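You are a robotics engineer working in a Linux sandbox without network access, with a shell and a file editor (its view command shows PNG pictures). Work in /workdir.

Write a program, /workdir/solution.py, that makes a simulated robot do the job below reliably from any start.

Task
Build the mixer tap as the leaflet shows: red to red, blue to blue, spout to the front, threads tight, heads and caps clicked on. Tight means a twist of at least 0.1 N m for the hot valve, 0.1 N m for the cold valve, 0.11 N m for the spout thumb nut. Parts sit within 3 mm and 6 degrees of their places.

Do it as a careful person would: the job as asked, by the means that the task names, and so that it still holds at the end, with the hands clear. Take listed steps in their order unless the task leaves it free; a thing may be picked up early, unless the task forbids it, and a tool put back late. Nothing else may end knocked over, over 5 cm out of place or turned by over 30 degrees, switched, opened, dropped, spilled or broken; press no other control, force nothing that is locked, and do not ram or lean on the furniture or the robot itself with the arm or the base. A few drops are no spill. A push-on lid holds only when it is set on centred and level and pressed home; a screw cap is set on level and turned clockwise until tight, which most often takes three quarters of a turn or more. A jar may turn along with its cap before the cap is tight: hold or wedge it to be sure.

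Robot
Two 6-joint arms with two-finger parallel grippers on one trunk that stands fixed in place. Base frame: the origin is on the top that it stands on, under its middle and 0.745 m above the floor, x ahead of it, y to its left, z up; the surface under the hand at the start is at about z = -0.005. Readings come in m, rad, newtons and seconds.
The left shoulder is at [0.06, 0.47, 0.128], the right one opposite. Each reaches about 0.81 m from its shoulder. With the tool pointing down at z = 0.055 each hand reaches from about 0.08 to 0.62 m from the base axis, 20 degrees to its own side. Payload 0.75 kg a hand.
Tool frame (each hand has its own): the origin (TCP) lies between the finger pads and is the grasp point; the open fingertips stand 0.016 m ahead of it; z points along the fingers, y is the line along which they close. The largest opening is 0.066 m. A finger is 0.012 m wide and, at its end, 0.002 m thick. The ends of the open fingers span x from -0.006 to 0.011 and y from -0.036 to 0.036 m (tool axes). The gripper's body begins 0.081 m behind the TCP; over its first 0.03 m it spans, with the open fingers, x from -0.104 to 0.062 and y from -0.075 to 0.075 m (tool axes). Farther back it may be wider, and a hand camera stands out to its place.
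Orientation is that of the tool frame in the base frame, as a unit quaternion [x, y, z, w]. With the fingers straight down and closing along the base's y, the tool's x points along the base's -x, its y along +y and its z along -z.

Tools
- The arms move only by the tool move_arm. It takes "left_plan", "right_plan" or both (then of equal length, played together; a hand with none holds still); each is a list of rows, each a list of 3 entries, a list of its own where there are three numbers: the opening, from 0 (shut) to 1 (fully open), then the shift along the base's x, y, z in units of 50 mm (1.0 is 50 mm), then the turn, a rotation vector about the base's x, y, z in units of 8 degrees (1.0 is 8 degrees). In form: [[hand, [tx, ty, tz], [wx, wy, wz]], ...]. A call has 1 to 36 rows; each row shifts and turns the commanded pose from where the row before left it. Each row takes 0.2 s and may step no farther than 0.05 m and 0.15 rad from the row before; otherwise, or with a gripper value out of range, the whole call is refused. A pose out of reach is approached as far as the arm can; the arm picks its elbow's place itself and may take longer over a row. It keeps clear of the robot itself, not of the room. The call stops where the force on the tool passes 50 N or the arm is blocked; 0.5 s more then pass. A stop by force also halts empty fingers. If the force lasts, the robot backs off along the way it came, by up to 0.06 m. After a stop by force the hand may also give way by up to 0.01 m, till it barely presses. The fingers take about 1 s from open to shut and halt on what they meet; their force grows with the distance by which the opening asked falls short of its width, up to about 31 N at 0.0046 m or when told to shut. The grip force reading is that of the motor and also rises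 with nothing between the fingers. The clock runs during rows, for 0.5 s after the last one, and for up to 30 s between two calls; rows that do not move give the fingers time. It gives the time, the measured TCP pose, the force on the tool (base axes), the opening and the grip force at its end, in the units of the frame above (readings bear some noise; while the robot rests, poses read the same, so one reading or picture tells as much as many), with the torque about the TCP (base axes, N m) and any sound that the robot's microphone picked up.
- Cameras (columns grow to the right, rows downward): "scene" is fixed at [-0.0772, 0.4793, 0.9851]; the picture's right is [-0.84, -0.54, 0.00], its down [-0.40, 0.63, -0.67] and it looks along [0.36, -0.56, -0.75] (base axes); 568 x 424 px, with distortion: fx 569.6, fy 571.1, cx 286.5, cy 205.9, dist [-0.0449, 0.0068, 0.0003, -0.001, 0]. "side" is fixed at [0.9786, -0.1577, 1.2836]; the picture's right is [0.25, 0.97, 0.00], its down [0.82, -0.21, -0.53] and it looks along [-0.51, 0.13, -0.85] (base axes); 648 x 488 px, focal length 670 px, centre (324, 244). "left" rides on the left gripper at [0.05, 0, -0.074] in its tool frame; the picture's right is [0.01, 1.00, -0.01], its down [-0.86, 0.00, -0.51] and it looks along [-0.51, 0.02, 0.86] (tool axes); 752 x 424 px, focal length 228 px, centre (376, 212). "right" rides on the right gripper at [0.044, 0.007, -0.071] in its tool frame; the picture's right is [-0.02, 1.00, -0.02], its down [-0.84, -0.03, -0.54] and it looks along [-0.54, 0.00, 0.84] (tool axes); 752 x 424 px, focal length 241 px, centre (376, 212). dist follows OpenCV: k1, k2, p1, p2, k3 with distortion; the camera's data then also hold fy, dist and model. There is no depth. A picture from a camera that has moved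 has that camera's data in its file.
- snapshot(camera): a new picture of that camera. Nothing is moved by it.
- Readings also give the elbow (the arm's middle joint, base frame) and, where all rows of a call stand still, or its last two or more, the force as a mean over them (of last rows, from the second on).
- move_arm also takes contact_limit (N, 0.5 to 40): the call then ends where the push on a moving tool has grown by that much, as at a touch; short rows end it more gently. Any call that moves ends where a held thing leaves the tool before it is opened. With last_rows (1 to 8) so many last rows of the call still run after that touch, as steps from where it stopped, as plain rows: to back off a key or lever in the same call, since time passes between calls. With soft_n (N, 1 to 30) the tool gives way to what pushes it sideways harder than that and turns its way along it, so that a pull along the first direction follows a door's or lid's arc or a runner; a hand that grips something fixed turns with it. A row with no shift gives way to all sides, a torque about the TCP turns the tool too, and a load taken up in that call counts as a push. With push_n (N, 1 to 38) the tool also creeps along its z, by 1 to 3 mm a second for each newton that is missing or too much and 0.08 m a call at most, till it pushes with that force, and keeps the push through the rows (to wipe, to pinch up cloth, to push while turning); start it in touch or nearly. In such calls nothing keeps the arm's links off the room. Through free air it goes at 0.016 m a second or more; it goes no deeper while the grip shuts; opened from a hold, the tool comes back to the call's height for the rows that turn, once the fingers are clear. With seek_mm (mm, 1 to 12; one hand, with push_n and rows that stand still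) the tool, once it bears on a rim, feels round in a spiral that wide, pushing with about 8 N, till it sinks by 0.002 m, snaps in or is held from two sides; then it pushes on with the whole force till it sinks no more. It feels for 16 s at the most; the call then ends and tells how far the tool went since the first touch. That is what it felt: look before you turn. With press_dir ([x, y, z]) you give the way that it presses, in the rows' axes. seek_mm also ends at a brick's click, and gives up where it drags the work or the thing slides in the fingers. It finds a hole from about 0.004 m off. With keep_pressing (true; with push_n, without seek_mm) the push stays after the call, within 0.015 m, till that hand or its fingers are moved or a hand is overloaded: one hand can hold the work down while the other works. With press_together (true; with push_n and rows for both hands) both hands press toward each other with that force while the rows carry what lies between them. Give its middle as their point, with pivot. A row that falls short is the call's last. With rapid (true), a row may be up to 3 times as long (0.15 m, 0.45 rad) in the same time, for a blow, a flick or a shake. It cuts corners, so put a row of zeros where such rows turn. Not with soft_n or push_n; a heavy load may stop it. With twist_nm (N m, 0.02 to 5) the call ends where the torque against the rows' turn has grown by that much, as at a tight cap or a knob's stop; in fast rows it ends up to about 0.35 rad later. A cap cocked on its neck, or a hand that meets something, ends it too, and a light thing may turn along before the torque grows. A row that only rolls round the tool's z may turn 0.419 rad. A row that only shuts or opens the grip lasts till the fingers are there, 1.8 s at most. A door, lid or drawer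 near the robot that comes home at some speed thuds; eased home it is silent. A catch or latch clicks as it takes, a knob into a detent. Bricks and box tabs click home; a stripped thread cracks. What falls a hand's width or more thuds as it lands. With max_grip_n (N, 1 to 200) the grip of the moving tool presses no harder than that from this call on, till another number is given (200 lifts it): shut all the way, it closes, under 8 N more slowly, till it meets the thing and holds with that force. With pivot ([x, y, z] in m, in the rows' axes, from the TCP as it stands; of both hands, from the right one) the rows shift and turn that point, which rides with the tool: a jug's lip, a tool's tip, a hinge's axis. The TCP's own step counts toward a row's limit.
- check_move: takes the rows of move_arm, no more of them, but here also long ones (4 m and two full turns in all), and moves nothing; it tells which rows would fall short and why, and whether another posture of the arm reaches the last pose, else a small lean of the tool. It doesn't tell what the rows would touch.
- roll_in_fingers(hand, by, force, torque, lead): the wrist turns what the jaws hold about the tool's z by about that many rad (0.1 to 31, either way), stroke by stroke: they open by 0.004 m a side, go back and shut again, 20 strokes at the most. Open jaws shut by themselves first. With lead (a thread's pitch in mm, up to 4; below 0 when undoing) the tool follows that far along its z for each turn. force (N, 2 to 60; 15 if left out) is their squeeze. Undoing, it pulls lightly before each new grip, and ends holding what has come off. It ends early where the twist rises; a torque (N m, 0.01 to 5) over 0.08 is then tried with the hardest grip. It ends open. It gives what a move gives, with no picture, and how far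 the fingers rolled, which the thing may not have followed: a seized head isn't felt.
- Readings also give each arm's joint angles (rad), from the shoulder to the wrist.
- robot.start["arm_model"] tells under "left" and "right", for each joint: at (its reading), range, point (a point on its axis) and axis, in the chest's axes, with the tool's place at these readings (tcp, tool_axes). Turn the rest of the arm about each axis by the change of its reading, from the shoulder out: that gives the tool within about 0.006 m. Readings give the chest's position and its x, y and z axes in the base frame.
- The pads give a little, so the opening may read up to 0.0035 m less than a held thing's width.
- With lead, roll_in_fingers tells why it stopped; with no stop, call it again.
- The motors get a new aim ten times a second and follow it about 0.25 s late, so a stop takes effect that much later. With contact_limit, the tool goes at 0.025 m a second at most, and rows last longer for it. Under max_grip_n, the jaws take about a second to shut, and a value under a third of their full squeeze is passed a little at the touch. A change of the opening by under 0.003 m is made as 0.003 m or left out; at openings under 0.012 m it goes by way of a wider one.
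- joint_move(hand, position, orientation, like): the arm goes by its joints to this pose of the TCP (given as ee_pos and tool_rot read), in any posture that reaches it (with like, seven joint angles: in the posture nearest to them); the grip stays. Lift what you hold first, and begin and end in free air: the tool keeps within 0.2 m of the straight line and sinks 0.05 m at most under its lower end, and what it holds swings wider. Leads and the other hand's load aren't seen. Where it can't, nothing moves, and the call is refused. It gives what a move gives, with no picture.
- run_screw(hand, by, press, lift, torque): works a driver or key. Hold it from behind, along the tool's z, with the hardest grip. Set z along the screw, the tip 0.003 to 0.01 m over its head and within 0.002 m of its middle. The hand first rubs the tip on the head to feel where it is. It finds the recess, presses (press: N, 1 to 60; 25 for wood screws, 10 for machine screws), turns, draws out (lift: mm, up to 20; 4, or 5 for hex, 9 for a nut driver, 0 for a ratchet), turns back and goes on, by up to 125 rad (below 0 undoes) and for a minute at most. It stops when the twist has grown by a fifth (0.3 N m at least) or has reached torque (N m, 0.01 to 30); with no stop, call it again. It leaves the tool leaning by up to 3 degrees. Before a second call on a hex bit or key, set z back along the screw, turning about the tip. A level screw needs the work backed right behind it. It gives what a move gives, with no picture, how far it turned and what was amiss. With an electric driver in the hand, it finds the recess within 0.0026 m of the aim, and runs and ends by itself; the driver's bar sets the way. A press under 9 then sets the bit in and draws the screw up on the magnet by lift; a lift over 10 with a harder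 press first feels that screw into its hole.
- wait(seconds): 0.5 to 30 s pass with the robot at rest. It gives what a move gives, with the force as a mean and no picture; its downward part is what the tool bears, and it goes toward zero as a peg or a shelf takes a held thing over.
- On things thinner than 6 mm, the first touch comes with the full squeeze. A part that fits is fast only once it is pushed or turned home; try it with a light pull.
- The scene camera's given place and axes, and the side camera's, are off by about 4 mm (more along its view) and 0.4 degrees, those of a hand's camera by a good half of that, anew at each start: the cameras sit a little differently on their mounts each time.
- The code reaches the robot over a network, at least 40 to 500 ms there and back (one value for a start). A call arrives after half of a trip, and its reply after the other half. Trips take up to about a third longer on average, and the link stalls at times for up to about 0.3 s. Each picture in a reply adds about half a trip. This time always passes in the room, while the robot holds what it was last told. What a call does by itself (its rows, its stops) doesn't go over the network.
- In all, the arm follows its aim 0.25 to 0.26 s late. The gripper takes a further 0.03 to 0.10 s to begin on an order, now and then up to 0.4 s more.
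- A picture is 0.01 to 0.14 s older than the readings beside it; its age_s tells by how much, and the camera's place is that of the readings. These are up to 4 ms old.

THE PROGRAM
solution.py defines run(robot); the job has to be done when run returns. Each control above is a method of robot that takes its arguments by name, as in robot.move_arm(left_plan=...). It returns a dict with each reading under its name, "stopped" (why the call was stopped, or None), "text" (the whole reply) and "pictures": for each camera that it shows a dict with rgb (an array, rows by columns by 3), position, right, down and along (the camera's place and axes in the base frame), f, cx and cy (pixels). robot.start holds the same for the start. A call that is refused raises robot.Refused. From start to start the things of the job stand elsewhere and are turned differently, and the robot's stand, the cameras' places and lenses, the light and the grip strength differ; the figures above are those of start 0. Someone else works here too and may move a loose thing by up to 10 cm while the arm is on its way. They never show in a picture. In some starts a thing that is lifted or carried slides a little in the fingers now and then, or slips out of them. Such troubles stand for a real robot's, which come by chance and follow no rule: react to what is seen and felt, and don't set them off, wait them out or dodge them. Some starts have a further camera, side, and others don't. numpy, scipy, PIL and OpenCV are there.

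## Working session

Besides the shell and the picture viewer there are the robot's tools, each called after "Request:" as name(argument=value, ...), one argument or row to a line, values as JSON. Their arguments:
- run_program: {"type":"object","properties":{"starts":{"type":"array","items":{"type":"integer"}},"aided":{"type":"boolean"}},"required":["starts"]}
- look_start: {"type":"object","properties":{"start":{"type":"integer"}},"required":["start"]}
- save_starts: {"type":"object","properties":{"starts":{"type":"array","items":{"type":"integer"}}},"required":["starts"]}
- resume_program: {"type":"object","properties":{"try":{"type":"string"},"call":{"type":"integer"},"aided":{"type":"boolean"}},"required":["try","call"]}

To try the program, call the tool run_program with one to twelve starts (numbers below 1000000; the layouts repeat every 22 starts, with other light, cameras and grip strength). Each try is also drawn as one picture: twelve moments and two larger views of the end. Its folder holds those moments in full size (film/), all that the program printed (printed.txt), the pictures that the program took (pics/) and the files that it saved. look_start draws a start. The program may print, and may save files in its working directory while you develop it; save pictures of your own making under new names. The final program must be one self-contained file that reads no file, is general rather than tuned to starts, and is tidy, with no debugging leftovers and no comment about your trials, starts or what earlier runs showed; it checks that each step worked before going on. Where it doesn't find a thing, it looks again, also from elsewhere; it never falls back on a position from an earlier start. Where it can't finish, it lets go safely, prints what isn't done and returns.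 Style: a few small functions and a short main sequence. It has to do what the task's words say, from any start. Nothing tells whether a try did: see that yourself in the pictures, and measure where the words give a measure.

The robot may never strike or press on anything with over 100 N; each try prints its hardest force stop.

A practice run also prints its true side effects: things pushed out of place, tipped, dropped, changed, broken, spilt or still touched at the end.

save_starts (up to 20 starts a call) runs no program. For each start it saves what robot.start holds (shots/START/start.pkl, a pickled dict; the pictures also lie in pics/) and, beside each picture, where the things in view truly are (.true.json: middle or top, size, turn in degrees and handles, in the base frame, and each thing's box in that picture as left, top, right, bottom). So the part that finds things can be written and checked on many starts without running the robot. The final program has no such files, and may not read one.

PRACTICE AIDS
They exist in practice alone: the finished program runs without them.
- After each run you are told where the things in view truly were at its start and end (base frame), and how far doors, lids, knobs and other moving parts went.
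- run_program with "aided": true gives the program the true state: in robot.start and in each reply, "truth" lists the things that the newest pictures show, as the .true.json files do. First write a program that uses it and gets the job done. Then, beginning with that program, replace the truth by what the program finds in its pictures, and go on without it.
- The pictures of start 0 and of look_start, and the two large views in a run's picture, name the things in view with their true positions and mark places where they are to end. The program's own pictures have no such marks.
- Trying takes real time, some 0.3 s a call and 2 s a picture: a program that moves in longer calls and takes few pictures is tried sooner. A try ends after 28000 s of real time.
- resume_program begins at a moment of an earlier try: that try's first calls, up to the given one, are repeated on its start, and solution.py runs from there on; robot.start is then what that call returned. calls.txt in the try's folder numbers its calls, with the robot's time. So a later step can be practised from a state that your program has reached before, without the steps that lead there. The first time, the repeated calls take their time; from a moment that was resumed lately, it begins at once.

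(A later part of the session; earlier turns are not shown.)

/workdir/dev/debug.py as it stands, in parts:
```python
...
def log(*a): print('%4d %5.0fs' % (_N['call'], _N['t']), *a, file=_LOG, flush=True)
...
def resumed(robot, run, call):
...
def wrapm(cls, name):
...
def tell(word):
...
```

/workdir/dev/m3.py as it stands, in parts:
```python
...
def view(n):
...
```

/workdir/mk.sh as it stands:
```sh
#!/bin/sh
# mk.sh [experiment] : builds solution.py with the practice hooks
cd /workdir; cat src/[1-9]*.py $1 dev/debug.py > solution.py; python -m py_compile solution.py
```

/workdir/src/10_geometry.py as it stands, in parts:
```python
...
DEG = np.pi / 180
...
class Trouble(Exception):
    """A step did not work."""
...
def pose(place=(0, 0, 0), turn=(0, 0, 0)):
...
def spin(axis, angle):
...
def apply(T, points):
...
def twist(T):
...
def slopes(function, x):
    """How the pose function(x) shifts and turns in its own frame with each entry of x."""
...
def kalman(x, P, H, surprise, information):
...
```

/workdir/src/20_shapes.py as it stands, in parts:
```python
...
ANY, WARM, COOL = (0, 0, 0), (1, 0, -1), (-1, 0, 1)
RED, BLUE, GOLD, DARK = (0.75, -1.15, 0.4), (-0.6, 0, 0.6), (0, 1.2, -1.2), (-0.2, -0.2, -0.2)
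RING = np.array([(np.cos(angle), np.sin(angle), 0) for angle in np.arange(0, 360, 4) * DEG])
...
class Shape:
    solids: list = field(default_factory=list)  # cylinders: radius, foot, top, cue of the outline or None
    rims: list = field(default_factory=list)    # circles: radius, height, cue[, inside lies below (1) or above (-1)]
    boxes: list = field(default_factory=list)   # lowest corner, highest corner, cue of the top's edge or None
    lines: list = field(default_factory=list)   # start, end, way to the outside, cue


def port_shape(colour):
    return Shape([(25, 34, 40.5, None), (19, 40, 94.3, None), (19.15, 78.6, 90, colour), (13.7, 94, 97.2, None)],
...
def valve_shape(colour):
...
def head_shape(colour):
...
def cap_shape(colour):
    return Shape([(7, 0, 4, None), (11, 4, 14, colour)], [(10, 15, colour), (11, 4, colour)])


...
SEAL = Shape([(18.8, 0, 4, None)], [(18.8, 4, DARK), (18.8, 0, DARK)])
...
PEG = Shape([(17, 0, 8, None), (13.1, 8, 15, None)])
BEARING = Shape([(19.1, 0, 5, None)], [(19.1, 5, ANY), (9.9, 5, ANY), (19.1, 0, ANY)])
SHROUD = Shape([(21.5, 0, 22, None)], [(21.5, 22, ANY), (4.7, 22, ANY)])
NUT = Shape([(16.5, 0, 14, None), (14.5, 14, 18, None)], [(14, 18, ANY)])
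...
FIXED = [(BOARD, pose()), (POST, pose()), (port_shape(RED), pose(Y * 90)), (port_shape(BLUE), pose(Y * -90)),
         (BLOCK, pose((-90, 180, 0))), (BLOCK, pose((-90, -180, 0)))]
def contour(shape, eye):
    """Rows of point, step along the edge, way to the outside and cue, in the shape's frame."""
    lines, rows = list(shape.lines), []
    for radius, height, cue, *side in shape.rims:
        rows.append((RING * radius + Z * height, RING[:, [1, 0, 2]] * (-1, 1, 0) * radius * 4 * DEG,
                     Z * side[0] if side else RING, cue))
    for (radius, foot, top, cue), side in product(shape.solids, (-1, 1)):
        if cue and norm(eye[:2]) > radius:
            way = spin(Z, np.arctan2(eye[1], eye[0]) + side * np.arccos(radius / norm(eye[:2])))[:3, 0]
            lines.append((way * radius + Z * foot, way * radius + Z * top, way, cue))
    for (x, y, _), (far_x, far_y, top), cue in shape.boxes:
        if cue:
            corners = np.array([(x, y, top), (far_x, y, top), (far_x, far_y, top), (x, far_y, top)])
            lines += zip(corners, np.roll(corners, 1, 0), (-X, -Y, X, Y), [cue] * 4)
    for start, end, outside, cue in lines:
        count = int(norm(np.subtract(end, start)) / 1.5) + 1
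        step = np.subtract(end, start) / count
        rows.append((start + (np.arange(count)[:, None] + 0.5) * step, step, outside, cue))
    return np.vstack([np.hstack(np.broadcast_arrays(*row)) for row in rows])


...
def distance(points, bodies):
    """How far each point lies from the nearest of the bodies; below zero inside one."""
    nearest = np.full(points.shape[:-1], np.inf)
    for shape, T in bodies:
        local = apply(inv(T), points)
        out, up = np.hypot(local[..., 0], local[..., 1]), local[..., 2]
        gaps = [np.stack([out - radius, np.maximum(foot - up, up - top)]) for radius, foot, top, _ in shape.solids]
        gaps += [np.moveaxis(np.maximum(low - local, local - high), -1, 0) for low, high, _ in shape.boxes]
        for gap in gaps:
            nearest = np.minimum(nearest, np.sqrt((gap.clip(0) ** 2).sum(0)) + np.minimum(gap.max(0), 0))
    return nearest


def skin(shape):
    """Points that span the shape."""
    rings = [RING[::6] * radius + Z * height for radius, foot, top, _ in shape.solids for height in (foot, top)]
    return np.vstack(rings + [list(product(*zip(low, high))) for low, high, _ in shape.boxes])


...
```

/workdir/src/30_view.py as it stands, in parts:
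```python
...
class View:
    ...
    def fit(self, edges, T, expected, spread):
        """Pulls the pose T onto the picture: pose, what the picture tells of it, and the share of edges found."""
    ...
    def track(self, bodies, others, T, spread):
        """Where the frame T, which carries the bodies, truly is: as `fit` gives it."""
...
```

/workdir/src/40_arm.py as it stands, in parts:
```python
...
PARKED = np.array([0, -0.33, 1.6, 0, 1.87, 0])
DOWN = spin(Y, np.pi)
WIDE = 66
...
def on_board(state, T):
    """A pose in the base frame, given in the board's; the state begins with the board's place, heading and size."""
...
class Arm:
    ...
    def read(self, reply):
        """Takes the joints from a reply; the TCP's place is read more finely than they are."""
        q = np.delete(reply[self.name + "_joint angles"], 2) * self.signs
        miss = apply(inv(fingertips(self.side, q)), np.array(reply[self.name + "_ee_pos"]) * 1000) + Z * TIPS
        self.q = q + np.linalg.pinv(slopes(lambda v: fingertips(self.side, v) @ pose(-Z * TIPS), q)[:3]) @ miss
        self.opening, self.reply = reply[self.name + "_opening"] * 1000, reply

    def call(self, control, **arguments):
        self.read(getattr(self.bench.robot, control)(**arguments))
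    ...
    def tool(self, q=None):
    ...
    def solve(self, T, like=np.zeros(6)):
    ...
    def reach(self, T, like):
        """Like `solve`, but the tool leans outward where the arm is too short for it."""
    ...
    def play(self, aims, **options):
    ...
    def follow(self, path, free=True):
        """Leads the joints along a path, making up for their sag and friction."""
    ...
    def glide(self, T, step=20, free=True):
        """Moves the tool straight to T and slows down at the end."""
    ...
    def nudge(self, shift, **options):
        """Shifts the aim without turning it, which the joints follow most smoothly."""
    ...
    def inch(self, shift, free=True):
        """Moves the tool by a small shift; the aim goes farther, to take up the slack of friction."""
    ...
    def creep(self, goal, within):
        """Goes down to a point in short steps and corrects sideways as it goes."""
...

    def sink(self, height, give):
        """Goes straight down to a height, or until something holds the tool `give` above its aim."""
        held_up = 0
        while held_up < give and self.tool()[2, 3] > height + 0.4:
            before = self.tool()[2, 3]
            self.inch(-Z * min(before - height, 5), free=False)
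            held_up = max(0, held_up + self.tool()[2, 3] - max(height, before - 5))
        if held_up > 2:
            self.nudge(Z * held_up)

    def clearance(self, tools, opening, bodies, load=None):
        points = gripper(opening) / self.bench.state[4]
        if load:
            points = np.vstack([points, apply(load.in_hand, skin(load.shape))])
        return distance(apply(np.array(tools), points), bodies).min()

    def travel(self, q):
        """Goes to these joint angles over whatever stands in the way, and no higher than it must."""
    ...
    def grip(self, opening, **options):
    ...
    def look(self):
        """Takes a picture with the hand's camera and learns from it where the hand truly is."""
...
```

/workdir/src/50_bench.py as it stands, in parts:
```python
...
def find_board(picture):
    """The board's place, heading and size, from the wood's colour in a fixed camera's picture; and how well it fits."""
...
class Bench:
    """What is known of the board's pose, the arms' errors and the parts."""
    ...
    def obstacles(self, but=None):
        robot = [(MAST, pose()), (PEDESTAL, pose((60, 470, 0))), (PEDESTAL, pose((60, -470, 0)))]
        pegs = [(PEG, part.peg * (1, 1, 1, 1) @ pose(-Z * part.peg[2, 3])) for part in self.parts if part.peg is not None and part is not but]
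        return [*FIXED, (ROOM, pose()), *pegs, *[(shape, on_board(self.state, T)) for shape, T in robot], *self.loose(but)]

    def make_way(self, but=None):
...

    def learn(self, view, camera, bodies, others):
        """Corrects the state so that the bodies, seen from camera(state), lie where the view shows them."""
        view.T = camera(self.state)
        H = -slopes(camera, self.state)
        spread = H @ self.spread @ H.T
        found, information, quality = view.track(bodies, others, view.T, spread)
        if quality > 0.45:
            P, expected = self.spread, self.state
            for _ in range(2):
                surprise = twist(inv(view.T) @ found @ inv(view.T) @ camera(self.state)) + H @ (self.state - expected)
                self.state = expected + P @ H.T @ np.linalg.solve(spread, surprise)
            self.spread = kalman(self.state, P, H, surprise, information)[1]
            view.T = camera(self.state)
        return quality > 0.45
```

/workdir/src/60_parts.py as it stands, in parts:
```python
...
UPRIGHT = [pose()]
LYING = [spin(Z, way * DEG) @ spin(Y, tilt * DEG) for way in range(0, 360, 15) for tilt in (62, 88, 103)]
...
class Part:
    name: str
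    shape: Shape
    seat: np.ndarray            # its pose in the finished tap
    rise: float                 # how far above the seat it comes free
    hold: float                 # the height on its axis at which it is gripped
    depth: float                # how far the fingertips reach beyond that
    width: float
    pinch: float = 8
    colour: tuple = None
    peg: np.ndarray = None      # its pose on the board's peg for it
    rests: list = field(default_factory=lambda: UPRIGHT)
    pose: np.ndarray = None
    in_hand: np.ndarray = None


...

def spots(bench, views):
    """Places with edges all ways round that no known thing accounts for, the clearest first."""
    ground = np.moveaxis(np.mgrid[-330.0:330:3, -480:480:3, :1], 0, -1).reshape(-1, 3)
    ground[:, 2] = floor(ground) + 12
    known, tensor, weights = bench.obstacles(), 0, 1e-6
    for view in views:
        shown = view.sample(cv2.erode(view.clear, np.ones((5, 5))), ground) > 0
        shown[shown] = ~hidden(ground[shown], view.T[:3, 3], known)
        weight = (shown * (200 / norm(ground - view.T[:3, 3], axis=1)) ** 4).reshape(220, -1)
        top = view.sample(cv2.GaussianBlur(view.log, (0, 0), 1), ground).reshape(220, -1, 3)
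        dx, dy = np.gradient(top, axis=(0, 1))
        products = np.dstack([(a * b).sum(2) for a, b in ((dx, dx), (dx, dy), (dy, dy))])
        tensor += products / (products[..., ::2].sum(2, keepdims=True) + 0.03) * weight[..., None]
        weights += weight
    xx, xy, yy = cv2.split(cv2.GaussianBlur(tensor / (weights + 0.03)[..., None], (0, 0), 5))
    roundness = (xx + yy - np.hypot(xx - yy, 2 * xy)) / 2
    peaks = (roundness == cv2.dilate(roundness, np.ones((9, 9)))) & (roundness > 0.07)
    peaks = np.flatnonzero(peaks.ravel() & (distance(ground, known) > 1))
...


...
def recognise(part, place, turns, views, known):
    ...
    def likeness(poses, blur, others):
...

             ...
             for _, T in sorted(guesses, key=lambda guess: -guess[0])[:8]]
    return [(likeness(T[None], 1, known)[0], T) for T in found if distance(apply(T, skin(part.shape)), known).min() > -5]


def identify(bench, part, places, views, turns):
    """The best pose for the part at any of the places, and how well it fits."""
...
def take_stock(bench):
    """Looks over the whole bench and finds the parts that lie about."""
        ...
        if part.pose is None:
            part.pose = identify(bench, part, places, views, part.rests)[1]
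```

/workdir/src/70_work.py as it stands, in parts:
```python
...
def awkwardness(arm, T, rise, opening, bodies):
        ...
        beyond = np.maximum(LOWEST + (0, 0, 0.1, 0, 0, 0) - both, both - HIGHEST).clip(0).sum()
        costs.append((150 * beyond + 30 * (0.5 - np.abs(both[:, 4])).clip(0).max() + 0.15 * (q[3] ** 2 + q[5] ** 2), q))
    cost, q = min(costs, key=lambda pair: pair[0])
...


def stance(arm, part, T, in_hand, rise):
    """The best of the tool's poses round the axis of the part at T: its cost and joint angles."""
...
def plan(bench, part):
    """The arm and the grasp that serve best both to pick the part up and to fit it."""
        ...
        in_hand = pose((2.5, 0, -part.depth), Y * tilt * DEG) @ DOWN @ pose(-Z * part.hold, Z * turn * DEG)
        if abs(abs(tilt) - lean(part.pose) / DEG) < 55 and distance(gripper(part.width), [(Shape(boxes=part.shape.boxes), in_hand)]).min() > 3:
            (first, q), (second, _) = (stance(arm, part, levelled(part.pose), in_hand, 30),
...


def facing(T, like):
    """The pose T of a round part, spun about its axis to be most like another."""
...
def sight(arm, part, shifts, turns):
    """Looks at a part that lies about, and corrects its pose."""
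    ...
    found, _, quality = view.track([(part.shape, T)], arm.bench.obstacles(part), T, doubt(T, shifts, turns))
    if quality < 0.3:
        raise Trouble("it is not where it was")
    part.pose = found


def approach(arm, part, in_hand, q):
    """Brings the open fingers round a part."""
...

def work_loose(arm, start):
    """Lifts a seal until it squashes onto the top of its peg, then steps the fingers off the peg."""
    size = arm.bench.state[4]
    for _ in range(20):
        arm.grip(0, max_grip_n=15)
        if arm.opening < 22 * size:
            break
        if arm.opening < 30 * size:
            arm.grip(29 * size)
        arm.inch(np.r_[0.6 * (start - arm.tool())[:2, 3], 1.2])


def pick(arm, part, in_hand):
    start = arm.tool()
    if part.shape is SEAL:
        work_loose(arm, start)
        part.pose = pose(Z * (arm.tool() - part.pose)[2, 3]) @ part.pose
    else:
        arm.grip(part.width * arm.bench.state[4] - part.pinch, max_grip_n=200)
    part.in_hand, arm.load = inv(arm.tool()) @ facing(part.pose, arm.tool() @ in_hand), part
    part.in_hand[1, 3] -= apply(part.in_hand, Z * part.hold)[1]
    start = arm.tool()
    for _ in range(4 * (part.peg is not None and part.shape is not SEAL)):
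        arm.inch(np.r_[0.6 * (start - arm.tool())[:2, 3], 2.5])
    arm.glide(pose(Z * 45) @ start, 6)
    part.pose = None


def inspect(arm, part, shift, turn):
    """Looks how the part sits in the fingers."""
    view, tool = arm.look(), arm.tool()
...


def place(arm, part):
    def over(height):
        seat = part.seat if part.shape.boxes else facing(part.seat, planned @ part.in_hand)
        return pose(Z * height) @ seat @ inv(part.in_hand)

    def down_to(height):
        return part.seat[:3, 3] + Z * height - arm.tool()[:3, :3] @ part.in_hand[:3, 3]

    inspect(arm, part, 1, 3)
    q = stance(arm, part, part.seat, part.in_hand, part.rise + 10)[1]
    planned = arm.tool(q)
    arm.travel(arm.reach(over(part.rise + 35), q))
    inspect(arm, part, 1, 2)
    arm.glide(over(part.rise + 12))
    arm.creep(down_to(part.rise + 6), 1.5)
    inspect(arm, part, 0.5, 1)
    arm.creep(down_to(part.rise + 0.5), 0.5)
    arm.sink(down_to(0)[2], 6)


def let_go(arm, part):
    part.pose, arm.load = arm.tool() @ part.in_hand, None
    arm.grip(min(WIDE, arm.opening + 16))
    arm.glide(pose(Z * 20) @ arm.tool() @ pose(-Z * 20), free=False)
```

```bash
cd /workdir && cat > dev/ed.py <<'E'
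def sub(f,*pairs):
    f='/workdir/'+f; s=open(f).read()
    for a,b in zip(pairs[::2],pairs[1::2]):
        if isinstance(a,tuple):
            i=s.index(a[0]); j=s.index(a[1],i+1) if a[1] else len(s); s=s[:i]+b+s[j:]
        else:
            assert s.count(a)==1,(s.count(a),a); s=s.replace(a,b)
    open(f,'w').write(s)
E
cd dev; python - <<'E'
from ed import sub
sub('src/20_shapes.py',
"""way to the outside, cue

""","""way to the outside, cue
    tubes: list = field(default_factory=list)   # start, end, radius

""",
"(11, 4, 14, colour)], [(10, 15, colour), (11, 4, colour)])","(10.5, 4, 14, colour)], [(9.9, 15, colour), (10.5, 4, colour)])",
("NUT =","ROOM ="),"""NUT = Shape([(16.6, 0, 13.5, None), (14, 13.5, 18, None)], [(13.5, 18, ANY), (16.6, 13.5, ANY)])
BEND = np.array([(19, 0, 27), (46, 0, 27), (132, 0, 47), (149, 0, 30), (149, 0, 3)]) * (-1, 1, 1)
SPOUT = Shape([(18.2, 0, 39, None)], [(18.2, 39, ANY), (9.3, 39, ANY)], tubes=[(a, b, 8) for a, b in zip(BEND, BEND[1:])])
""",
"""    for (x, y, _), (far_x""","""    for (start, end, radius), side in product(shape.tubes, (-1, 1)):
        way = np.cross(end - start, eye - start) * side
        lines.append((start + way * radius / norm(way), end + way * radius / norm(way), way / norm(way), ANY))
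    for (x, y, _), (far_x""",
"""        for gap in gaps:
""","""        for start, end, radius in shape.tubes:
            share = ((local - start) @ (end - start) / norm(end - start) ** 2).clip(0, 1)
            gaps.append(norm(local - start - share[..., None] * (end - start), axis=-1)[None] - radius)
        for gap in gaps:
""",
"""    return np.vstack(rings + [list(product(*zip(low, high))) for low, high, _ in shape.boxes])""",
"""    return np.vstack(rings + [np.linspace(start, end, 6) - Z * radius for start, end, radius in shape.tubes])""")
sub('src/40_arm.py',
("    def sink","    def clearance"),'''    def sink(self, goal, give):
        """Goes down to a point, or until something holds the tool `give` above its aim; it yields sideways."""
        held_up = 0
        while held_up < give and self.tool()[2, 3] > goal[2] + 0.8:
            miss = goal - self.tool()[:3, 3]
            self.inch(np.r_[0.5 * (miss - miss.clip(-0.7, 0.7))[:2], max(miss[2], -4)], free=False)
            held_up = max(0, held_up + self.tool()[2, 3] - goal[2] - max(0, -miss[2] - 4))
        if held_up > 2:
            self.nudge(Z * held_up)

''',
"""        self.opening, self.reply = reply[self.name + "_opening"] * 1000, reply
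""","""        self.opening, self.reply = reply[self.name + "_opening"] * 1000, reply
        self.force, self.torque = np.array(reply[self.name + "_wrist_force"]), np.array(reply[self.name + "_ft_torque"])
""")
sub('src/50_bench.py',
("        pegs = ","        return [*FIXED"),"""        pegs = [(PEG, pose(part.peg[:3, 3] * (1, 1, 0))) for part in self.parts if part.peg is not None]
""",
("    def learn(",None),'''    def learn(self, view, camera, bodies, others):
        """Corrects the state so that the bodies, seen from camera(state), lie where the view shows them."""
        def trial(shove):
            P = self.spread + np.diag(np.r_[shove, shove, 0, shove / 300, np.zeros(37)] ** 2)
            found, information, quality = view.track(bodies, others, view.T, H @ P @ H.T)
            return quality - 0.012 * shove, found, information, P

        view.T, H, expected = camera(self.state), -slopes(camera, self.state), self.state
        quality, found, information, P = max(map(trial, (0.1, 5)), key=lambda fit: fit[0])  # the board can slide
        if quality > 0.45:
            for _ in range(2):
                surprise = twist(inv(view.T) @ found @ inv(view.T) @ camera(self.state)) + H @ (self.state - expected)
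                self.state = expected + P @ H.T @ np.linalg.solve(H @ P @ H.T, surprise)
            self.spread = kalman(self.state, P, H, surprise, information)[1]
            view.T = camera(self.state)
        return quality > 0.45


''')
sub('src/60_parts.py',
("    rise: float ","def spots"),'''    proud: float                # how far above that it is let go
    rise: float                 # how far above that it meets what guides it
    hold: float                 # the height on its axis at which it is gripped
    depth: float                # how far the fingertips reach beyond that
    width: float
    fasten: callable = None
    colour: tuple = None
    peg: np.ndarray = None      # its pose on the board's peg for it
    rests: list = field(default_factory=lambda: UPRIGHT)
    pose: np.ndarray = None
    in_hand: np.ndarray = None


def kit():
    """The parts in the leaflet's order."""
    def stack(name, colour, y):
        return [Part(name + " seal", SEAL, pose((0, y, 94.3)), 3.3, 0, 2, 2.5, 37.4, centre, peg=pose((-100, y / 0.9, 8))),
                Part(name + " valve", valve_shape(colour), pose((0, y, 83.4)), 5, 9, 25.5, 6, 28, tighten, colour, rests=LYING),
                Part(name + " shroud", SHROUD, pose((0, y, 99.4)), 0, 26, 12, 7, 42),
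                Part(name + " head", head_shape(colour), pose((0, y, 122)), 0, 22, 13, 7, 46, press, colour),
                Part(name + " cap", cap_shape(colour), pose((0, y, 150)), 0, 4, 10, 4, 20.5, press, colour)]

    return [*(part for pair in zip(stack("hot", RED, 90), stack("cold", BLUE, -90)) for part in pair),
            Part("bearing", BEARING, pose(Z * 89.6), 3, 42, 2.5, 4, 38, peg=pose((-50, -262, 8))),
            Part("spout", SPOUT, pose(Z * 94.6), 0, 40, 26, 9, 36, peg=pose((100, 64, 0.6), Z * 90 * DEG) @ spin(Y, 2 * DEG)),
            Part("thumb nut", NUT, pose(Z * 134), 0, 12, 9, 6, 33, tighten)]


''',
"distance(apply(T, skin(part.shape)), known).min() > -5]","\n            distance(apply(T, np.vstack([skin(part.shape), Z * part.hold])), known).min() > -4]",
"""            part.pose = identify(bench, part, places, views, part.rests)[1]
""","""            part.pose = identify(bench, part, places, views, part.rests)[1]
    hot, cold = (part for part in bench.parts if part.shape is SHROUD)
    if hot.pose is not None and cold.pose is not None and hot.pose[1, 3] < cold.pose[1, 3]:
        hot.pose, cold.pose = cold.pose, hot.pose
""")
s=open('/workdir/src/70_work.py').read().replace("Shape(boxes=part.shape.boxes)","Shape(tubes=part.shape.tubes)").replace("shape.boxes","shape.tubes");open('/workdir/src/70_work.py','w').write(s)
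sub('src/70_work.py',
"""        costs.append((150 * beyond + 30 * (0.5 - np.abs(both[:, 4])).clip(0).max() + 0.15 * (q[3] ** 2 + q[5] ** 2), q))""",
"""        straight = 30 * (0.5 - np.abs(both[:, 4])).clip(0).max() + 10 * max(1 - q[2], 0) ** 2
        costs.append((150 * beyond + straight + 0.15 * (q[3] ** 2 + q[5] ** 2), q))""",
"""    if quality < 0.3:
        raise Trouble("it is not""","""    if quality < 0.36:
        raise Trouble("it is not""",
("def work_loose","def inspect"),'''def work_loose(arm, start):
    """Lifts a seal until it squashes onto the top of its peg, then steps the fingers off the peg."""
    size = arm.bench.state[4]
    arm.grip(29 * size, max_grip_n=200 if arm.side > 0 else 10)
    for _ in range(20):
        if arm.opening < 33 * size and arm.tool()[2, 3] > 15:
            arm.grip(0, max_grip_n=15)
            if arm.opening < 22 * size:
                break
            arm.grip(29 * size)
        arm.inch(np.r_[0.6 * (start - arm.tool())[:2, 3], 1.2])


def pick(arm, part, in_hand):
    start = arm.tool()
    if part.shape is SEAL:
        work_loose(arm, start)
        part.pose = pose(Z * (arm.tool() - part.pose)[2, 3]) @ part.pose
    else:
        arm.grip(0, max_grip_n=200)
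    part.in_hand, arm.load = inv(arm.tool()) @ facing(part.pose, arm.tool() @ in_hand), part
    part.in_hand[1, 3] -= apply(part.in_hand, Z * part.hold)[1]
    start = arm.tool()
    for _ in range(4 * (part.peg is not None and part.shape is not SEAL)):
        arm.inch(np.r_[0.6 * (start - arm.tool())[:2, 3], 3])
    arm.glide(pose(Z * 45) @ start, 6)
    part.pose = None


''',
("def place(",None),'''def place(arm, part):
    def over(height):
        return pose(Z * height) @ (goal if part.shape.tubes else facing(goal, planned @ part.in_hand)) @ inv(part.in_hand)

    def down_to(height):
        return goal[:3, 3] + Z * height - arm.tool()[:3, :3] @ part.in_hand[:3, 3]

    inspect(arm, part, 1, 3)
    goal = pose(Z * part.proud) @ part.seat
    q = stance(arm, part, goal, part.in_hand, part.rise + 10)[1]
    planned = arm.tool(q)
    arm.travel(arm.reach(over(part.rise + 35), q))
    for offset in (0, *RING[::15] * 1.5):
        inspect(arm, part, 1, 2)
        arm.glide(over(part.rise + 14))
        arm.creep(down_to(part.rise + 6), 1.5)
        inspect(arm, part, 0.5, 1)
        arm.creep(down_to(part.rise + 0.5) + offset, 0.5)
        arm.sink(down_to(0) + offset, 6)
        if arm.tool()[2, 3] < down_to(max(2.5, part.rise - 5))[2]:
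            return
        arm.glide(over(part.rise + 20), free=False)
    raise Trouble("it does not go in")


def let_go(arm, part):
    part.pose, arm.load = arm.tool() @ part.in_hand, None
    withdraw(arm, part)


def withdraw(arm, part):
    arm.grip(min(WIDE, part.width + 16))
    arm.glide(pose(Z * 20) @ arm.tool() @ pose(-Z * 20), free=False)


def hover(bench, part, height, roll, opening):
    """Brings the nearer arm over a fitted part. Gives it, and its upright pose at that height on the part."""
    T = part.seat @ pose(Z * height) @ DOWN
    arm = max(bench.arms, key=lambda arm: arm.solve(T, PARKED)[2])
    q = np.r_[arm.solve(T, PARKED)[:5], roll]
    bench.make_way(arm)
    arm.jaws = opening
    arm.travel(arm.reach(pose(Z * (part.proud + 30)) @ arm.tool(q), q))
    T = arm.tool(q)
    arm.look()
    return arm, T


def descend(arm, T):
    arm.glide(pose(Z * 7) @ T)
    arm.look()
    arm.creep(T[:3, 3], 1)


def centre(bench, part):
    pass


def tighten(bench, part):
    """Screws a part in stroke by stroke; the light grip slips before the thread can be harmed."""
    arm, T = hover(bench, part, part.hold - 5, -2.2, part.width + 18)
    roll = np.eye(6)[5]
    for stroke in range(12):
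        descend(arm, pose(Z * max(part.proud - 1.1 * stroke, 0)) @ T)
        start = arm.q
        arm.grip(0, max_grip_n=15)
        if abs(arm.opening / bench.state[4] - part.width) > 4:
            raise Trouble("it is not on its thread")
        for _ in range(14):
            arm.play([arm.aim + roll * angle for angle in (0.1, 0.2, 0.3)])
            if arm.torque[2] > 0.36:
                return withdraw(arm, part)
        arm.grip(part.width + 18)
        arm.follow(np.linspace(arm.q, arm.reach(pose(Z * 9) @ arm.tool(start), start), 17)[1:])
    raise Trouble("it does not get tight")


def press(bench, part):
    top = skin(part.shape)[:, 2].max()
    arm, T = hover(bench, part, top + 6, 0, 22 if top > 20 else 6)
    descend(arm, T)
    for _ in range(12):
        arm.nudge(-Z * 3)
        if "click" in arm.reply["text"] or arm.force[2] > 40:
            break
    arm.glide(pose(Z * 10) @ T, free=False)
    withdraw(arm, part)


''')
E
cd ..; cat >> dev/debug.py <<'E'
_ROLL = []; _K = open('k.txt', 'w')
@wrapm(Arm, 'play')
def _(old, a, aims, **k):
    d = aims[-1] - a.aim; old(a, aims, **k)
    print(a.side, *np.r_[a.q, a.aim, a.force, a.torque].round(5), file=_K, flush=True)
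    if not d[:5].any() and d[5]: _ROLL.append('%.2f' % a.torque[2])
    elif _ROLL: log('ROLL', ' '.join(_ROLL)); _ROLL.clear()
E
cat > dev/x3.py <<'E'
def tel(part):
    T=_TRUTH.get('t') or []; tell('xx')
    _TRUTH['t']=[t for t in T if norm(on_board(_TRUTH['b'], pose(np.array(t['centre']) * 1e3))[:2,3]-part.seat[:2,3])<80]
    tell(part.name.split()[-1])
def do(bench,part):
    _, arm, in_hand, q = plan(bench, part)
    approach(arm, part, in_hand, q); pick(arm, part, in_hand)
    place(arm, part)
    let_go(arm, part); sight(arm,part,(2,2,3),(3,3,3)); tel(part)
    if part.fasten and part.shape is not SEAL:
        part.fasten(bench,part); part.pose=part.seat
        arm=min(bench.arms,key=lambda a:a.tool()[2,3]); sight(arm,part,(2,2,3),(3,3,3)); tel(part)
def run(robot):
    bench = Bench(robot, kit())
    bench.state[:5] = find_board(robot.start['pictures']['scene'])[1]
    take_stock(bench)
    for part in bench.parts:
        try: do(bench,part)
        except Trouble as e:
            log('TROUBLE', e); tell(part.name.split()[-1])
            if part.shape is not SEAL: return
            for arm in bench.arms: arm.grip(WIDE); arm.load = None
E
./mk.sh dev/x3.py; cat > dev/g.sh <<'E'
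#!/bin/bash
# g.sh RUNPREFIX PATTERN [width]
for R in /workdir/runs/$1*; do echo "== $(basename $R)"; grep -E "$2|CRASH|Error" $R/log.txt | sed -E 's/^ *([0-9]+) +[0-9]+s/\1/; s/  */ /g; s/\{\}//' | cut -c1-${3:-170}; done
E
chmod +x dev/g.sh
```

```text
(no output)
```

Request:
run_program(
  starts=[4,5],
  aided=true,
)

```text
start 4: the program ran to its end; ended at 195 s after 122 calls; force stops 0; side effects: mixer hot valve is still touched; picture: runs/030_start4/film.png
truly, at the start (base frame, m): valve seal middle [0.216, 0.036, 0.013], turned -85.0 degrees; valve shroud middle [0.289, 0.111, 0.014], turned 132.0 degrees; valve seal middle [0.229, -0.158, 0.013], turned 80.0 degrees; valve shroud middle [0.316, -0.254, 0.014], turned 98.0 degrees; spout bearing middle [0.289, -0.312, 0.013], turned 84.0 degrees; swivel spout middle [0.417, -0.053, 0.033], turned 4.0 degrees; hot valve middle [0.18, 0.172, 0.015], turned 146.0 degrees; hot tap head middle [0.375, 0.126, 0.019], turned -84.0 degrees; hot index cap middle [0.222, -0.081, 0.011], turned 12.0 degrees; cold valve middle [0.403, -0.375, 0.004], turned -77.0 degrees; cold tap head middle [0.419, -0.202, 0.019], turned 12.0 degrees; cold index cap middle [0.214, -0.029, 0.011], turned -88.0 degrees; spout thumb nut middle [0.291, -0.388, 0.0], turned -151.0 degrees; mixer body middle [0.32, -0.055, 0.076], turned -86.0 degrees
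truly, at the end (base frame, m): valve seal middle [0.213, 0.034, 0.036], turned -86.0 degrees; valve shroud middle [0.289, 0.111, 0.014], turned 132.0 degrees; valve seal middle [0.225, -0.156, 0.014], turned 81.0 degrees; valve shroud middle [0.316, -0.254, 0.014], turned 98.0 degrees; spout bearing middle [0.289, -0.312, 0.013], turned 84.0 degrees; swivel spout middle [0.417, -0.053, 0.033], turned 4.0 degrees; hot valve middle [0.314, 0.032, 0.118], turned -131.0 degrees; hot tap head middle [0.375, 0.126, 0.019], turned -84.0 degrees; hot index cap middle [0.222, -0.081, 0.011], turned 12.0 degrees; cold valve middle [0.403, -0.375, 0.004], turned -77.0 degrees; cold tap head middle [0.419, -0.203, 0.019], turned 12.0 degrees; cold index cap middle [0.214, -0.029, 0.011], turned -88.0 degrees; spout thumb nut middle [0.291, -0.388, 0.0], turned -151.0 degrees; mixer body middle [0.32, -0.055, 0.076], turned -86.0 degrees; mixer tap board middle [0.32, -0.055, 0.014], turned -86.0 degrees; mixer tap leaflet middle [0.588, 0.012, 0.124], turned -87.0 degrees

start 5: the program ran to its end; ended at 148 s after 105 calls; force stops 0; side effects: mixer cold seal is still touched; picture: runs/030_start5/film.png
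truly, at the start (base frame, m): valve seal middle [0.244, 0.048, 0.021], turned -101.0 degrees; valve shroud middle [0.365, 0.117, 0.022], turned -178.0 degrees; valve seal middle [0.248, -0.145, 0.021], turned -97.0 degrees; valve shroud middle [0.303, -0.197, 0.022], turned -98.0 degrees; spout bearing middle [0.299, -0.303, 0.021], turned -107.0 degrees; swivel spout middle [0.439, -0.05, 0.041], turned 1.0 degrees; hot valve middle [0.292, 0.113, 0.023], turned 12.0 degrees; hot tap head middle [0.418, 0.15, 0.027], turned 61.0 degrees; hot index cap middle [0.266, -0.013, 0.018], turned -164.0 degrees; cold valve middle [0.464, -0.392, 0.012], turned -127.0 degrees; cold tap head middle [0.425, -0.206, 0.027], turned -119.0 degrees; cold index cap middle [0.246, -0.08, 0.018], turned -11.0 degrees; spout thumb nut middle [0.377, -0.291, 0.02], turned 49.0 degrees; mixer body middle [0.342, -0.047, 0.084], turned -89.0 degrees
truly, at the end (base frame, m): valve seal middle [0.203, 0.031, 0.01], turned -1.0 degrees; valve shroud middle [0.365, 0.117, 0.022], turned -178.0 degrees; valve seal middle [0.345, -0.133, 0.107], turned -100.0 degrees; valve shroud middle [0.303, -0.197, 0.022], turned -98.0 degrees; spout bearing middle [0.299, -0.302, 0.021], turned -107.0 degrees; swivel spout middle [0.439, -0.05, 0.041], turned 1.0 degrees; hot valve middle [0.292, 0.113, 0.023], turned 13.0 degrees; hot tap head middle [0.418, 0.15, 0.027], turned 61.0 degrees; hot index cap middle [0.266, -0.013, 0.018], turned -164.0 degrees; cold valve middle [0.464, -0.392, 0.012], turned -127.0 degrees; cold tap head middle [0.425, -0.206, 0.027], turned -119.0 degrees; cold index cap middle [0.246, -0.08, 0.018], turned -11.0 degrees; spout thumb nut middle [0.377, -0.291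, 0.02], turned 49.0 degrees; mixer body middle [0.342, -0.047, 0.084], turned -89.0 degrees; mixer tap board middle [0.342, -0.047, 0.022], turned -89.0 degrees; mixer tap leaflet middle [0.599, -0.007, 0.132], turned -89.0 degrees
```

```bash
cd /workdir && dev/g.sh 030 "PLAN|TRUE|TROUBLE|sink|ROLL|sound|click|heard" 150
```

```text
== 030_start4
30 PLAN hot seal [-100.0 100.0 8.0 lean 0.0 to 0] cost 0.7 left hand [-2.5 0.0 0.5 lean 0.0 to 180] q [-1.2 0.5 1.5 -0.1 1.1 0.3] 2.1s
58 TROUBLE it left the fingers
58 TRUE valve seal [-103.1 98.7 79.3] foot 77.3 tilt 90 yaw -86.0 
58 TRUE valve seal [-100.5 -98.9 10.6] foot 8.5 tilt 0 yaw 80.0 
60 PLAN cold seal [-100.0 -100.0 8.0 lean 0.0 to 0] cost 0.8 right hand [-2.5 0.0 0.5 lean 0.0 to 180] q [1. 0.2 2. 0.1 0.9 0.2] 1.5s
84 TROUBLE it left the fingers
84 TRUE valve seal [-103.1 98.7 34.2] foot 32.1 tilt 90 yaw -86.0 
84 TRUE valve seal [-109.1 -90. 54.7] foot 52.6 tilt 32 yaw 78.0 
86 PLAN hot valve [-101.9 255.9 20.7 lean 104.9 to -153] cost 4.3 left hand [22.6 0.0 1.6 lean 80.0 to 180] q [-1.4 0.2 2.1 0.4 1.1 -2.2] 1.4s
122 CRASH Traceback (most recent call last):
 arm.sink(down_to(0) + offset, 6)
 g = np.r_[a.tool()[:2, 3], h]; _TRAIL[:] = [a.tool()[:3, 3]]; x = old(a, h, *r, **k); log(' sink', ' | '.join('%.1f %.1f %.1f' % tuple(p - g) for p i
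 g = np.r_[a.tool()[:2, 3], h]; _TRAIL[:] = [a.tool()[:3, 3]]; x = old(a, h, *r, **k); log(' sink', ' | '.join('%.1f %.1f %.1f' % tuple(p - g) for p i
ValueError: operands could not be broadcast together with shapes (3,) (5,) 
== 030_start5
33 PLAN hot seal [-100.0 100.0 8.0 lean 0.0 to 0] cost 1.1 left hand [-2.5 0.0 0.5 lean 0.0 to 180] q [-1.2 0.5 1.5 0. 1.1 0.3] 2.0s
60 TROUBLE it left the fingers
60 TRUE valve seal [-141.7 82.8 -1. ] foot -3.1 tilt 29 yaw -1.0 
60 TRUE valve seal [-98.6 -99.2 10.3] foot 8.3 tilt 0 yaw -97.0 
62 PLAN cold seal [-100.0 -100.0 8.0 lean 0.0 to 0] cost 1.1 right hand [-2.5 0.0 0.5 lean 0.0 to 180] q [1. 0.2 1.9 0.1 1. 0.3] 1.5s
105 CRASH Traceback (most recent call last):
 arm.sink(down_to(0) + offset, 6)
 g = np.r_[a.tool()[:2, 3], h]; _TRAIL[:] = [a.tool()[:3, 3]]; x = old(a, h, *r, **k); log(' sink', ' | '.join('%.1f %.1f %.1f' % tuple(p - g) for p i
 g = np.r_[a.tool()[:2, 3], h]; _TRAIL[:] = [a.tool()[:3, 3]]; x = old(a, h, *r, **k); log(' sink', ' | '.join('%.1f %.1f %.1f' % tuple(p - g) for p i
ValueError: operands could not be broadcast together with shapes (3,) (5,) 
```

```bash
cd /workdir && sed -i 's/g = np.r_\[a.tool()\[:2, 3\], h\]; _TRAIL/g = h; _TRAIL/' dev/debug.py && cat > dev/x4.py <<'E'
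def true_seal(arm):
    arm.look();tell('xx')
    C=[(on_board(_TRUTH['b'], pose(np.array(t['centre'])*1e3))[:3,3],t['tilt']) for t in _TRUTH['t'] if t['name']=='valve seal']
    return min(C,key=lambda c:norm(c[0]-arm.tool()[:3,3]),default=(np.zeros(3),99))
def run(robot):
    bench = Bench(robot, kit())
    bench.state[:5] = find_board(robot.start['pictures']['scene'])[1]
    take_stock(bench)
    for part,F in zip(bench.parts[:2],(10,200)):
      for trial in range(6):
        part.pose=part.peg
        _, arm, in_hand, q = plan(bench, part)
        approach(arm, part, in_hand, q);s=bench.state[4]
        start=arm.tool();L=[]
        def note(): L.append('%.1f:%.0f'%(arm.tool()[2,3],arm.opening/s))
        arm.grip(0,max_grip_n=F);note()
        for i in range(4):
            arm.inch(Z*max(1.2,16.3-arm.tool()[2,3]));note()
            arm.grip(0);note()
            if arm.opening<22*s: break
            arm.grip(29*s)
        arm.glide(pose(Z*30)@start,6)
        c,t=true_seal(arm);rel=apply(inv(arm.tool()),c);note()
        if 15<arm.opening/s<20:
            g=np.r_[part.peg[:2,3]-(arm.tool()@in_hand-arm.tool())[:2,3],15.5];arm.glide(pose(Z*16)@start);arm.creep(g,.5)
        arm.grip(50);arm.glide(pose(Z*30)@start);c2,t2=true_seal(arm)
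        log('TRIAL',F,' '.join(L),'rel',rel,t,'back',c2,t2)
        if t2>3 or abs(c2[2]-10)>2: break
E
./mk.sh dev/x4.py
```

```text
(no output)
```

Request:
run_program(
  starts=[4,5,0],
  aided=true,
)

```text
start 4: the program ran to its end; ended at 186 s after 122 calls; force stops 0; side effects: none; picture: runs/031_start4/film.png
truly, at the start (base frame, m): valve seal middle [0.216, 0.036, 0.013], turned -85.0 degrees; valve shroud middle [0.289, 0.111, 0.014], turned 132.0 degrees; valve seal middle [0.229, -0.158, 0.013], turned 80.0 degrees; valve shroud middle [0.316, -0.254, 0.014], turned 98.0 degrees; spout bearing middle [0.289, -0.312, 0.013], turned 84.0 degrees; swivel spout middle [0.417, -0.053, 0.033], turned 4.0 degrees; hot valve middle [0.18, 0.172, 0.015], turned 146.0 degrees; hot tap head middle [0.375, 0.126, 0.019], turned -84.0 degrees; hot index cap middle [0.222, -0.081, 0.011], turned 12.0 degrees; cold valve middle [0.403, -0.375, 0.004], turned -77.0 degrees; cold tap head middle [0.419, -0.202, 0.019], turned 12.0 degrees; cold index cap middle [0.214, -0.029, 0.011], turned -88.0 degrees; spout thumb nut middle [0.291, -0.388, 0.0], turned -151.0 degrees; mixer body middle [0.32, -0.055, 0.076], turned -86.0 degrees
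truly, at the end (base frame, m): valve seal middle [0.226, 0.04, 0.014], turned -71.0 degrees; valve shroud middle [0.289, 0.111, 0.014], turned 132.0 degrees; valve seal middle [0.218, -0.224, 0.015], turned -127.0 degrees; valve shroud middle [0.316, -0.254, 0.014], turned 98.0 degrees; spout bearing middle [0.289, -0.312, 0.013], turned 84.0 degrees; swivel spout middle [0.417, -0.053, 0.033], turned 4.0 degrees; hot valve middle [0.18, 0.172, 0.015], turned 147.0 degrees; hot tap head middle [0.375, 0.126, 0.019], turned -84.0 degrees; hot index cap middle [0.222, -0.081, 0.011], turned 12.0 degrees; cold valve middle [0.403, -0.375, 0.004], turned -77.0 degrees; cold tap head middle [0.419, -0.202, 0.019], turned 12.0 degrees; cold index cap middle [0.214, -0.029, 0.011], turned -88.0 degrees; spout thumb nut middle [0.291, -0.388, 0.0], turned -151.0 degrees; mixer body middle [0.32, -0.055, 0.076], turned -86.0 degrees; mixer tap board middle [0.32, -0.055, 0.014], turned -86.0 degrees; mixer tap leaflet middle [0.588, 0.012, 0.124], turned -87.0 degrees

start 5: the program ran to its end; ended at 156 s after 115 calls; force stops 0; side effects: none; picture: runs/031_start5/film.png
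truly, at the start (base frame, m): valve seal middle [0.244, 0.048, 0.021], turned -101.0 degrees; valve shroud middle [0.365, 0.117, 0.022], turned -178.0 degrees; valve seal middle [0.248, -0.145, 0.021], turned -97.0 degrees; valve shroud middle [0.303, -0.197, 0.022], turned -98.0 degrees; spout bearing middle [0.299, -0.303, 0.021], turned -107.0 degrees; swivel spout middle [0.439, -0.05, 0.041], turned 1.0 degrees; hot valve middle [0.292, 0.113, 0.023], turned 12.0 degrees; hot tap head middle [0.418, 0.15, 0.027], turned 61.0 degrees; hot index cap middle [0.266, -0.013, 0.018], turned -164.0 degrees; cold valve middle [0.464, -0.392, 0.012], turned -127.0 degrees; cold tap head middle [0.425, -0.206, 0.027], turned -119.0 degrees; cold index cap middle [0.246, -0.08, 0.018], turned -11.0 degrees; spout thumb nut middle [0.377, -0.291, 0.02], turned 49.0 degrees; mixer body middle [0.342, -0.047, 0.084], turned -89.0 degrees
truly, at the end (base frame, m): valve seal middle [0.235, 0.046, 0.022], turned -99.0 degrees; valve shroud middle [0.365, 0.117, 0.022], turned -178.0 degrees; valve seal middle [0.25, -0.141, 0.022], turned -87.0 degrees; valve shroud middle [0.303, -0.197, 0.022], turned -98.0 degrees; spout bearing middle [0.299, -0.303, 0.021], turned -107.0 degrees; swivel spout middle [0.439, -0.05, 0.041], turned 1.0 degrees; hot valve middle [0.292, 0.113, 0.023], turned 13.0 degrees; hot tap head middle [0.418, 0.149, 0.027], turned 61.0 degrees; hot index cap middle [0.266, -0.014, 0.018], turned -164.0 degrees; cold valve middle [0.464, -0.392, 0.012], turned -127.0 degrees; cold tap head middle [0.425, -0.206, 0.027], turned -119.0 degrees; cold index cap middle [0.246, -0.08, 0.018], turned -11.0 degrees; spout thumb nut middle [0.377, -0.291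, 0.02], turned 49.0 degrees; mixer body middle [0.342, -0.047, 0.084], turned -89.0 degrees; mixer tap board middle [0.342, -0.047, 0.022], turned -89.0 degrees; mixer tap leaflet middle [0.599, -0.007, 0.132], turned -89.0 degrees

start 0: the program ran to its end; ended at 345 s after 215 calls; force stops 0; side effects: none; picture: runs/031_start0/film.png
truly, at the start (base frame, m): valve seal middle [0.202, 0.02, 0.017], turned 78.0 degrees; valve shroud middle [0.384, -0.225, 0.018], turned 87.0 degrees; valve seal middle [0.224, -0.183, 0.017], turned 91.0 degrees; valve shroud middle [0.298, -0.272, 0.018], turned 48.0 degrees; spout bearing middle [0.292, -0.343, 0.018], turned -91.0 degrees; swivel spout middle [0.417, -0.065, 0.038], turned 6.0 degrees; hot valve middle [0.467, 0.142, 0.017], turned 30.0 degrees; hot tap head middle [0.372, 0.099, 0.024], turned -82.0 degrees; hot index cap middle [0.216, -0.134, 0.015], turned 103.0 degrees; cold valve middle [0.448, -0.409, 0.008], turned -82.0 degrees; cold tap head middle [0.262, 0.097, 0.024], turned 21.0 degrees; cold index cap middle [0.208, -0.036, 0.015], turned 125.0 degrees; spout thumb nut middle [0.436, -0.337, 0.016], turned 59.0 degrees; mixer body middle [0.315, -0.071, 0.084], turned -84.0 degrees; mixer tap board middle [0.315, -0.071, 0.018], turned -84.0 degrees
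truly, at the end (base frame, m): valve seal middle [0.202, 0.02, 0.017], turned 70.0 degrees; valve shroud middle [0.384, -0.225, 0.018], turned 87.0 degrees; valve seal middle [0.238, -0.167, 0.018], turned 52.0 degrees; valve shroud middle [0.298, -0.273, 0.018], turned 48.0 degrees; spout bearing middle [0.292, -0.343, 0.018], turned -91.0 degrees; swivel spout middle [0.417, -0.065, 0.038], turned 6.0 degrees; hot valve middle [0.467, 0.142, 0.017], turned 30.0 degrees; hot tap head middle [0.371, 0.099, 0.024], turned -82.0 degrees; hot index cap middle [0.216, -0.134, 0.015], turned 103.0 degrees; cold valve middle [0.448, -0.409, 0.008], turned -82.0 degrees; cold tap head middle [0.262, 0.097, 0.024], turned 21.0 degrees; cold index cap middle [0.208, -0.036, 0.015], turned 125.0 degrees; spout thumb nut middle [0.436, -0.337, 0.016], turned 59.0 degrees; mixer body middle [0.314, -0.071, 0.084], turned -84.0 degrees; mixer tap board middle [0.314, -0.071, 0.018], turned -84.0 degrees; mixer tap leaflet middle [0.587, -0.045, 0.128], turned -85.0 degrees
```

```bash
cd /workdir && dev/g.sh 031 "TRIAL" 170
```

```text
== 031_start0
57 TRIAL 10 6.8:37 14.3:37 14.4:37 17.8:29 18.4:0 34.0:0 rel [ 1.7 2.4 24.4] 0 back [-100.6 100.1 9.7] 0
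85 TRIAL 10 8.2:37 16.5:27 16.6:18 34.1:18 rel [ 2.6 -0.2 0.1] 0 back [-100.6 100.1 9.7] 0
115 TRIAL 10 7.7:37 14.5:37 14.7:37 16.3:37 16.4:37 17.5:37 17.6:37 16.9:37 16.9:37 36.4:30 rel [-0.3 0.6 26.8] 0 back [-100.7 99.1 9.7] 0
144 TRIAL 10 6.9:37 16.5:35 16.8:37 16.9:37 16.9:37 17.6:37 17.6:37 17.6:37 17.6:37 35.4:31 rel [ 2. -0.6 25.7] 0 back [-100.6 100.1 9.7] 0
166 TRIAL 10 7.2:37 14.7:37 14.8:37 18.0:29 18.7:0 33.6:0 rel [ 0.6 0.5 24. ] 0 back [-100.7 99.1 9.7] 0
192 TRIAL 10 5.1:37 12.7:26 15.6:18 33.0:18 rel [ 1.9 -0.3 -3. ] 0 back [-100.6 100.1 9.7] 0
215 TRIAL 200 6.6:37 12.0:26 12.0:26 17.6:29 17.7:0 38.4:0 rel [-18.8 -1.4 28. ] 28 back [-83.8 -85.6 10.6] 28
== 031_start4
61 TRIAL 10 5.1:37 16.1:37 16.0:37 16.0:37 16.0:37 16.1:37 16.1:37 16.1:37 16.1:37 35.6:31 rel [ 1. 2.5 25. ] 0 back [-99.9 99.5 10.6] 0
80 TRIAL 10 5.7:37 17.9:22 17.9:18 32.5:0 rel [ 0.9 1.5 21.9] 0 back [-99.9 100.5 10.6] 0
101 TRIAL 10 5.6:37 16.4:36 16.4:37 17.7:30 17.7:6 32.7:6 rel [ 1.8 13.7 4.7] 26 back [-89.4 102.9 11.6] 33
122 TRIAL 200 7.3:37 15.4:3 15.4:3 36.5:3 rel [ 14.6 0.5 -18. ] 90 back [-116.4 -165.6 12.6] 146
== 031_start5
54 TRIAL 10 7.1:37 16.3:8 16.9:5 33.1:5 rel [ 1.9 -12.9 5.3] 33 back [-109.5 98.7 11.3] 33
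78 TRIAL 200 7.1:37 15.2:16 15.2:16 34.1:16 rel [-0.4 -0.5 -5.1] 12 back [-99.6 -99.2 10.3] 0
115 TRIAL 200 7.5:37 13.3:26 13.3:26 15.0:29 16.0:16 38.2:16 rel [-1.2 -1. -1. ] 2 back [-96.4 -95.1 11.3] 33
```

```bash
cd /workdir && sed -n '/^  4[0-9]/p;/^  5[0-9]/p' runs/031_start4/log.txt | cut -c1-110 | sed 's/  */ /g'; cat > dev/x5.py <<'E'
def run(robot):
    bench = resumed(robot,'031_start4',44); arm=bench.arms[0]; s=bench.state[4]
    def show(w):
        arm.look(); T=[t for t in _TRUTH['t'] if t['name']=='valve seal']
        C=[(on_board(bench.state, pose(np.array(t['centre'])*1e3))[:3,3],t['tilt'],t['size']) for t in T]
        log('S',w,_N['pic'],'tool',arm.tool()[:3,3],'open %.1f'%(arm.opening/s),arm.reply[arm.name+'_gripper_force'],*[c for c in C if c[0][1]>0][0])
    show('start')
    for i in range(6):
        arm.inch(Z*1.);show('up')
E
./mk.sh dev/x5.py
```

```text
 42 74s creep 0.0 -0.1 7.7 | -0.2 0.4 4.1 | -0.2 -0.6 1.9 | -0.5 -0.4 -0.6
 43 76s grip 0.0 {'max_grip_n': 10} -> 36.4 9.3 tool [-100.9 98.2 5.1] scale 0.972
 45 80s grip 0.0 {} -> 36.2 11.1 tool [-100.1 97.1 16. ] scale 0.972
 46 81s grip 28.2 {} -> 36.2 10.5 tool [-100.1 97.1 16. ] scale 0.972
 48 84s grip 0.0 {} -> 36.2 10.5 tool [-100.3 97.6 16. ] scale 0.972
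 49 85s grip 28.2 {} -> 36.2 10.9 tool [-100.3 97.6 16. ] scale 0.972
 51 88s grip 0.0 {} -> 36.2 10.8 tool [-100.7 98.7 16.1] scale 0.972
 52 89s grip 28.2 {} -> 36.2 10.9 tool [-100.7 98.7 16.1] scale 0.972
 54 91s grip 0.0 {} -> 36.2 10.4 tool [-100.7 98.7 16.1] scale 0.972
 55 92s grip 28.2 {} -> 36.2 10.5 tool [-100.7 98.7 16.1] scale 0.972
 56 94s ! move_arm stopped in row 4 (left hand): the held thing left the tool; the commanded pose is no
 58 95s look 11 left q 0.68 [-0.1 -0.2 -0.2 | 0.0 -0.0 0.0] tool [-102.2 98.3 35.6]
 59 97s grip 50.0 {} -> 49.9 0.1 tool [-102. 97.3 37.2] scale 0.972
```

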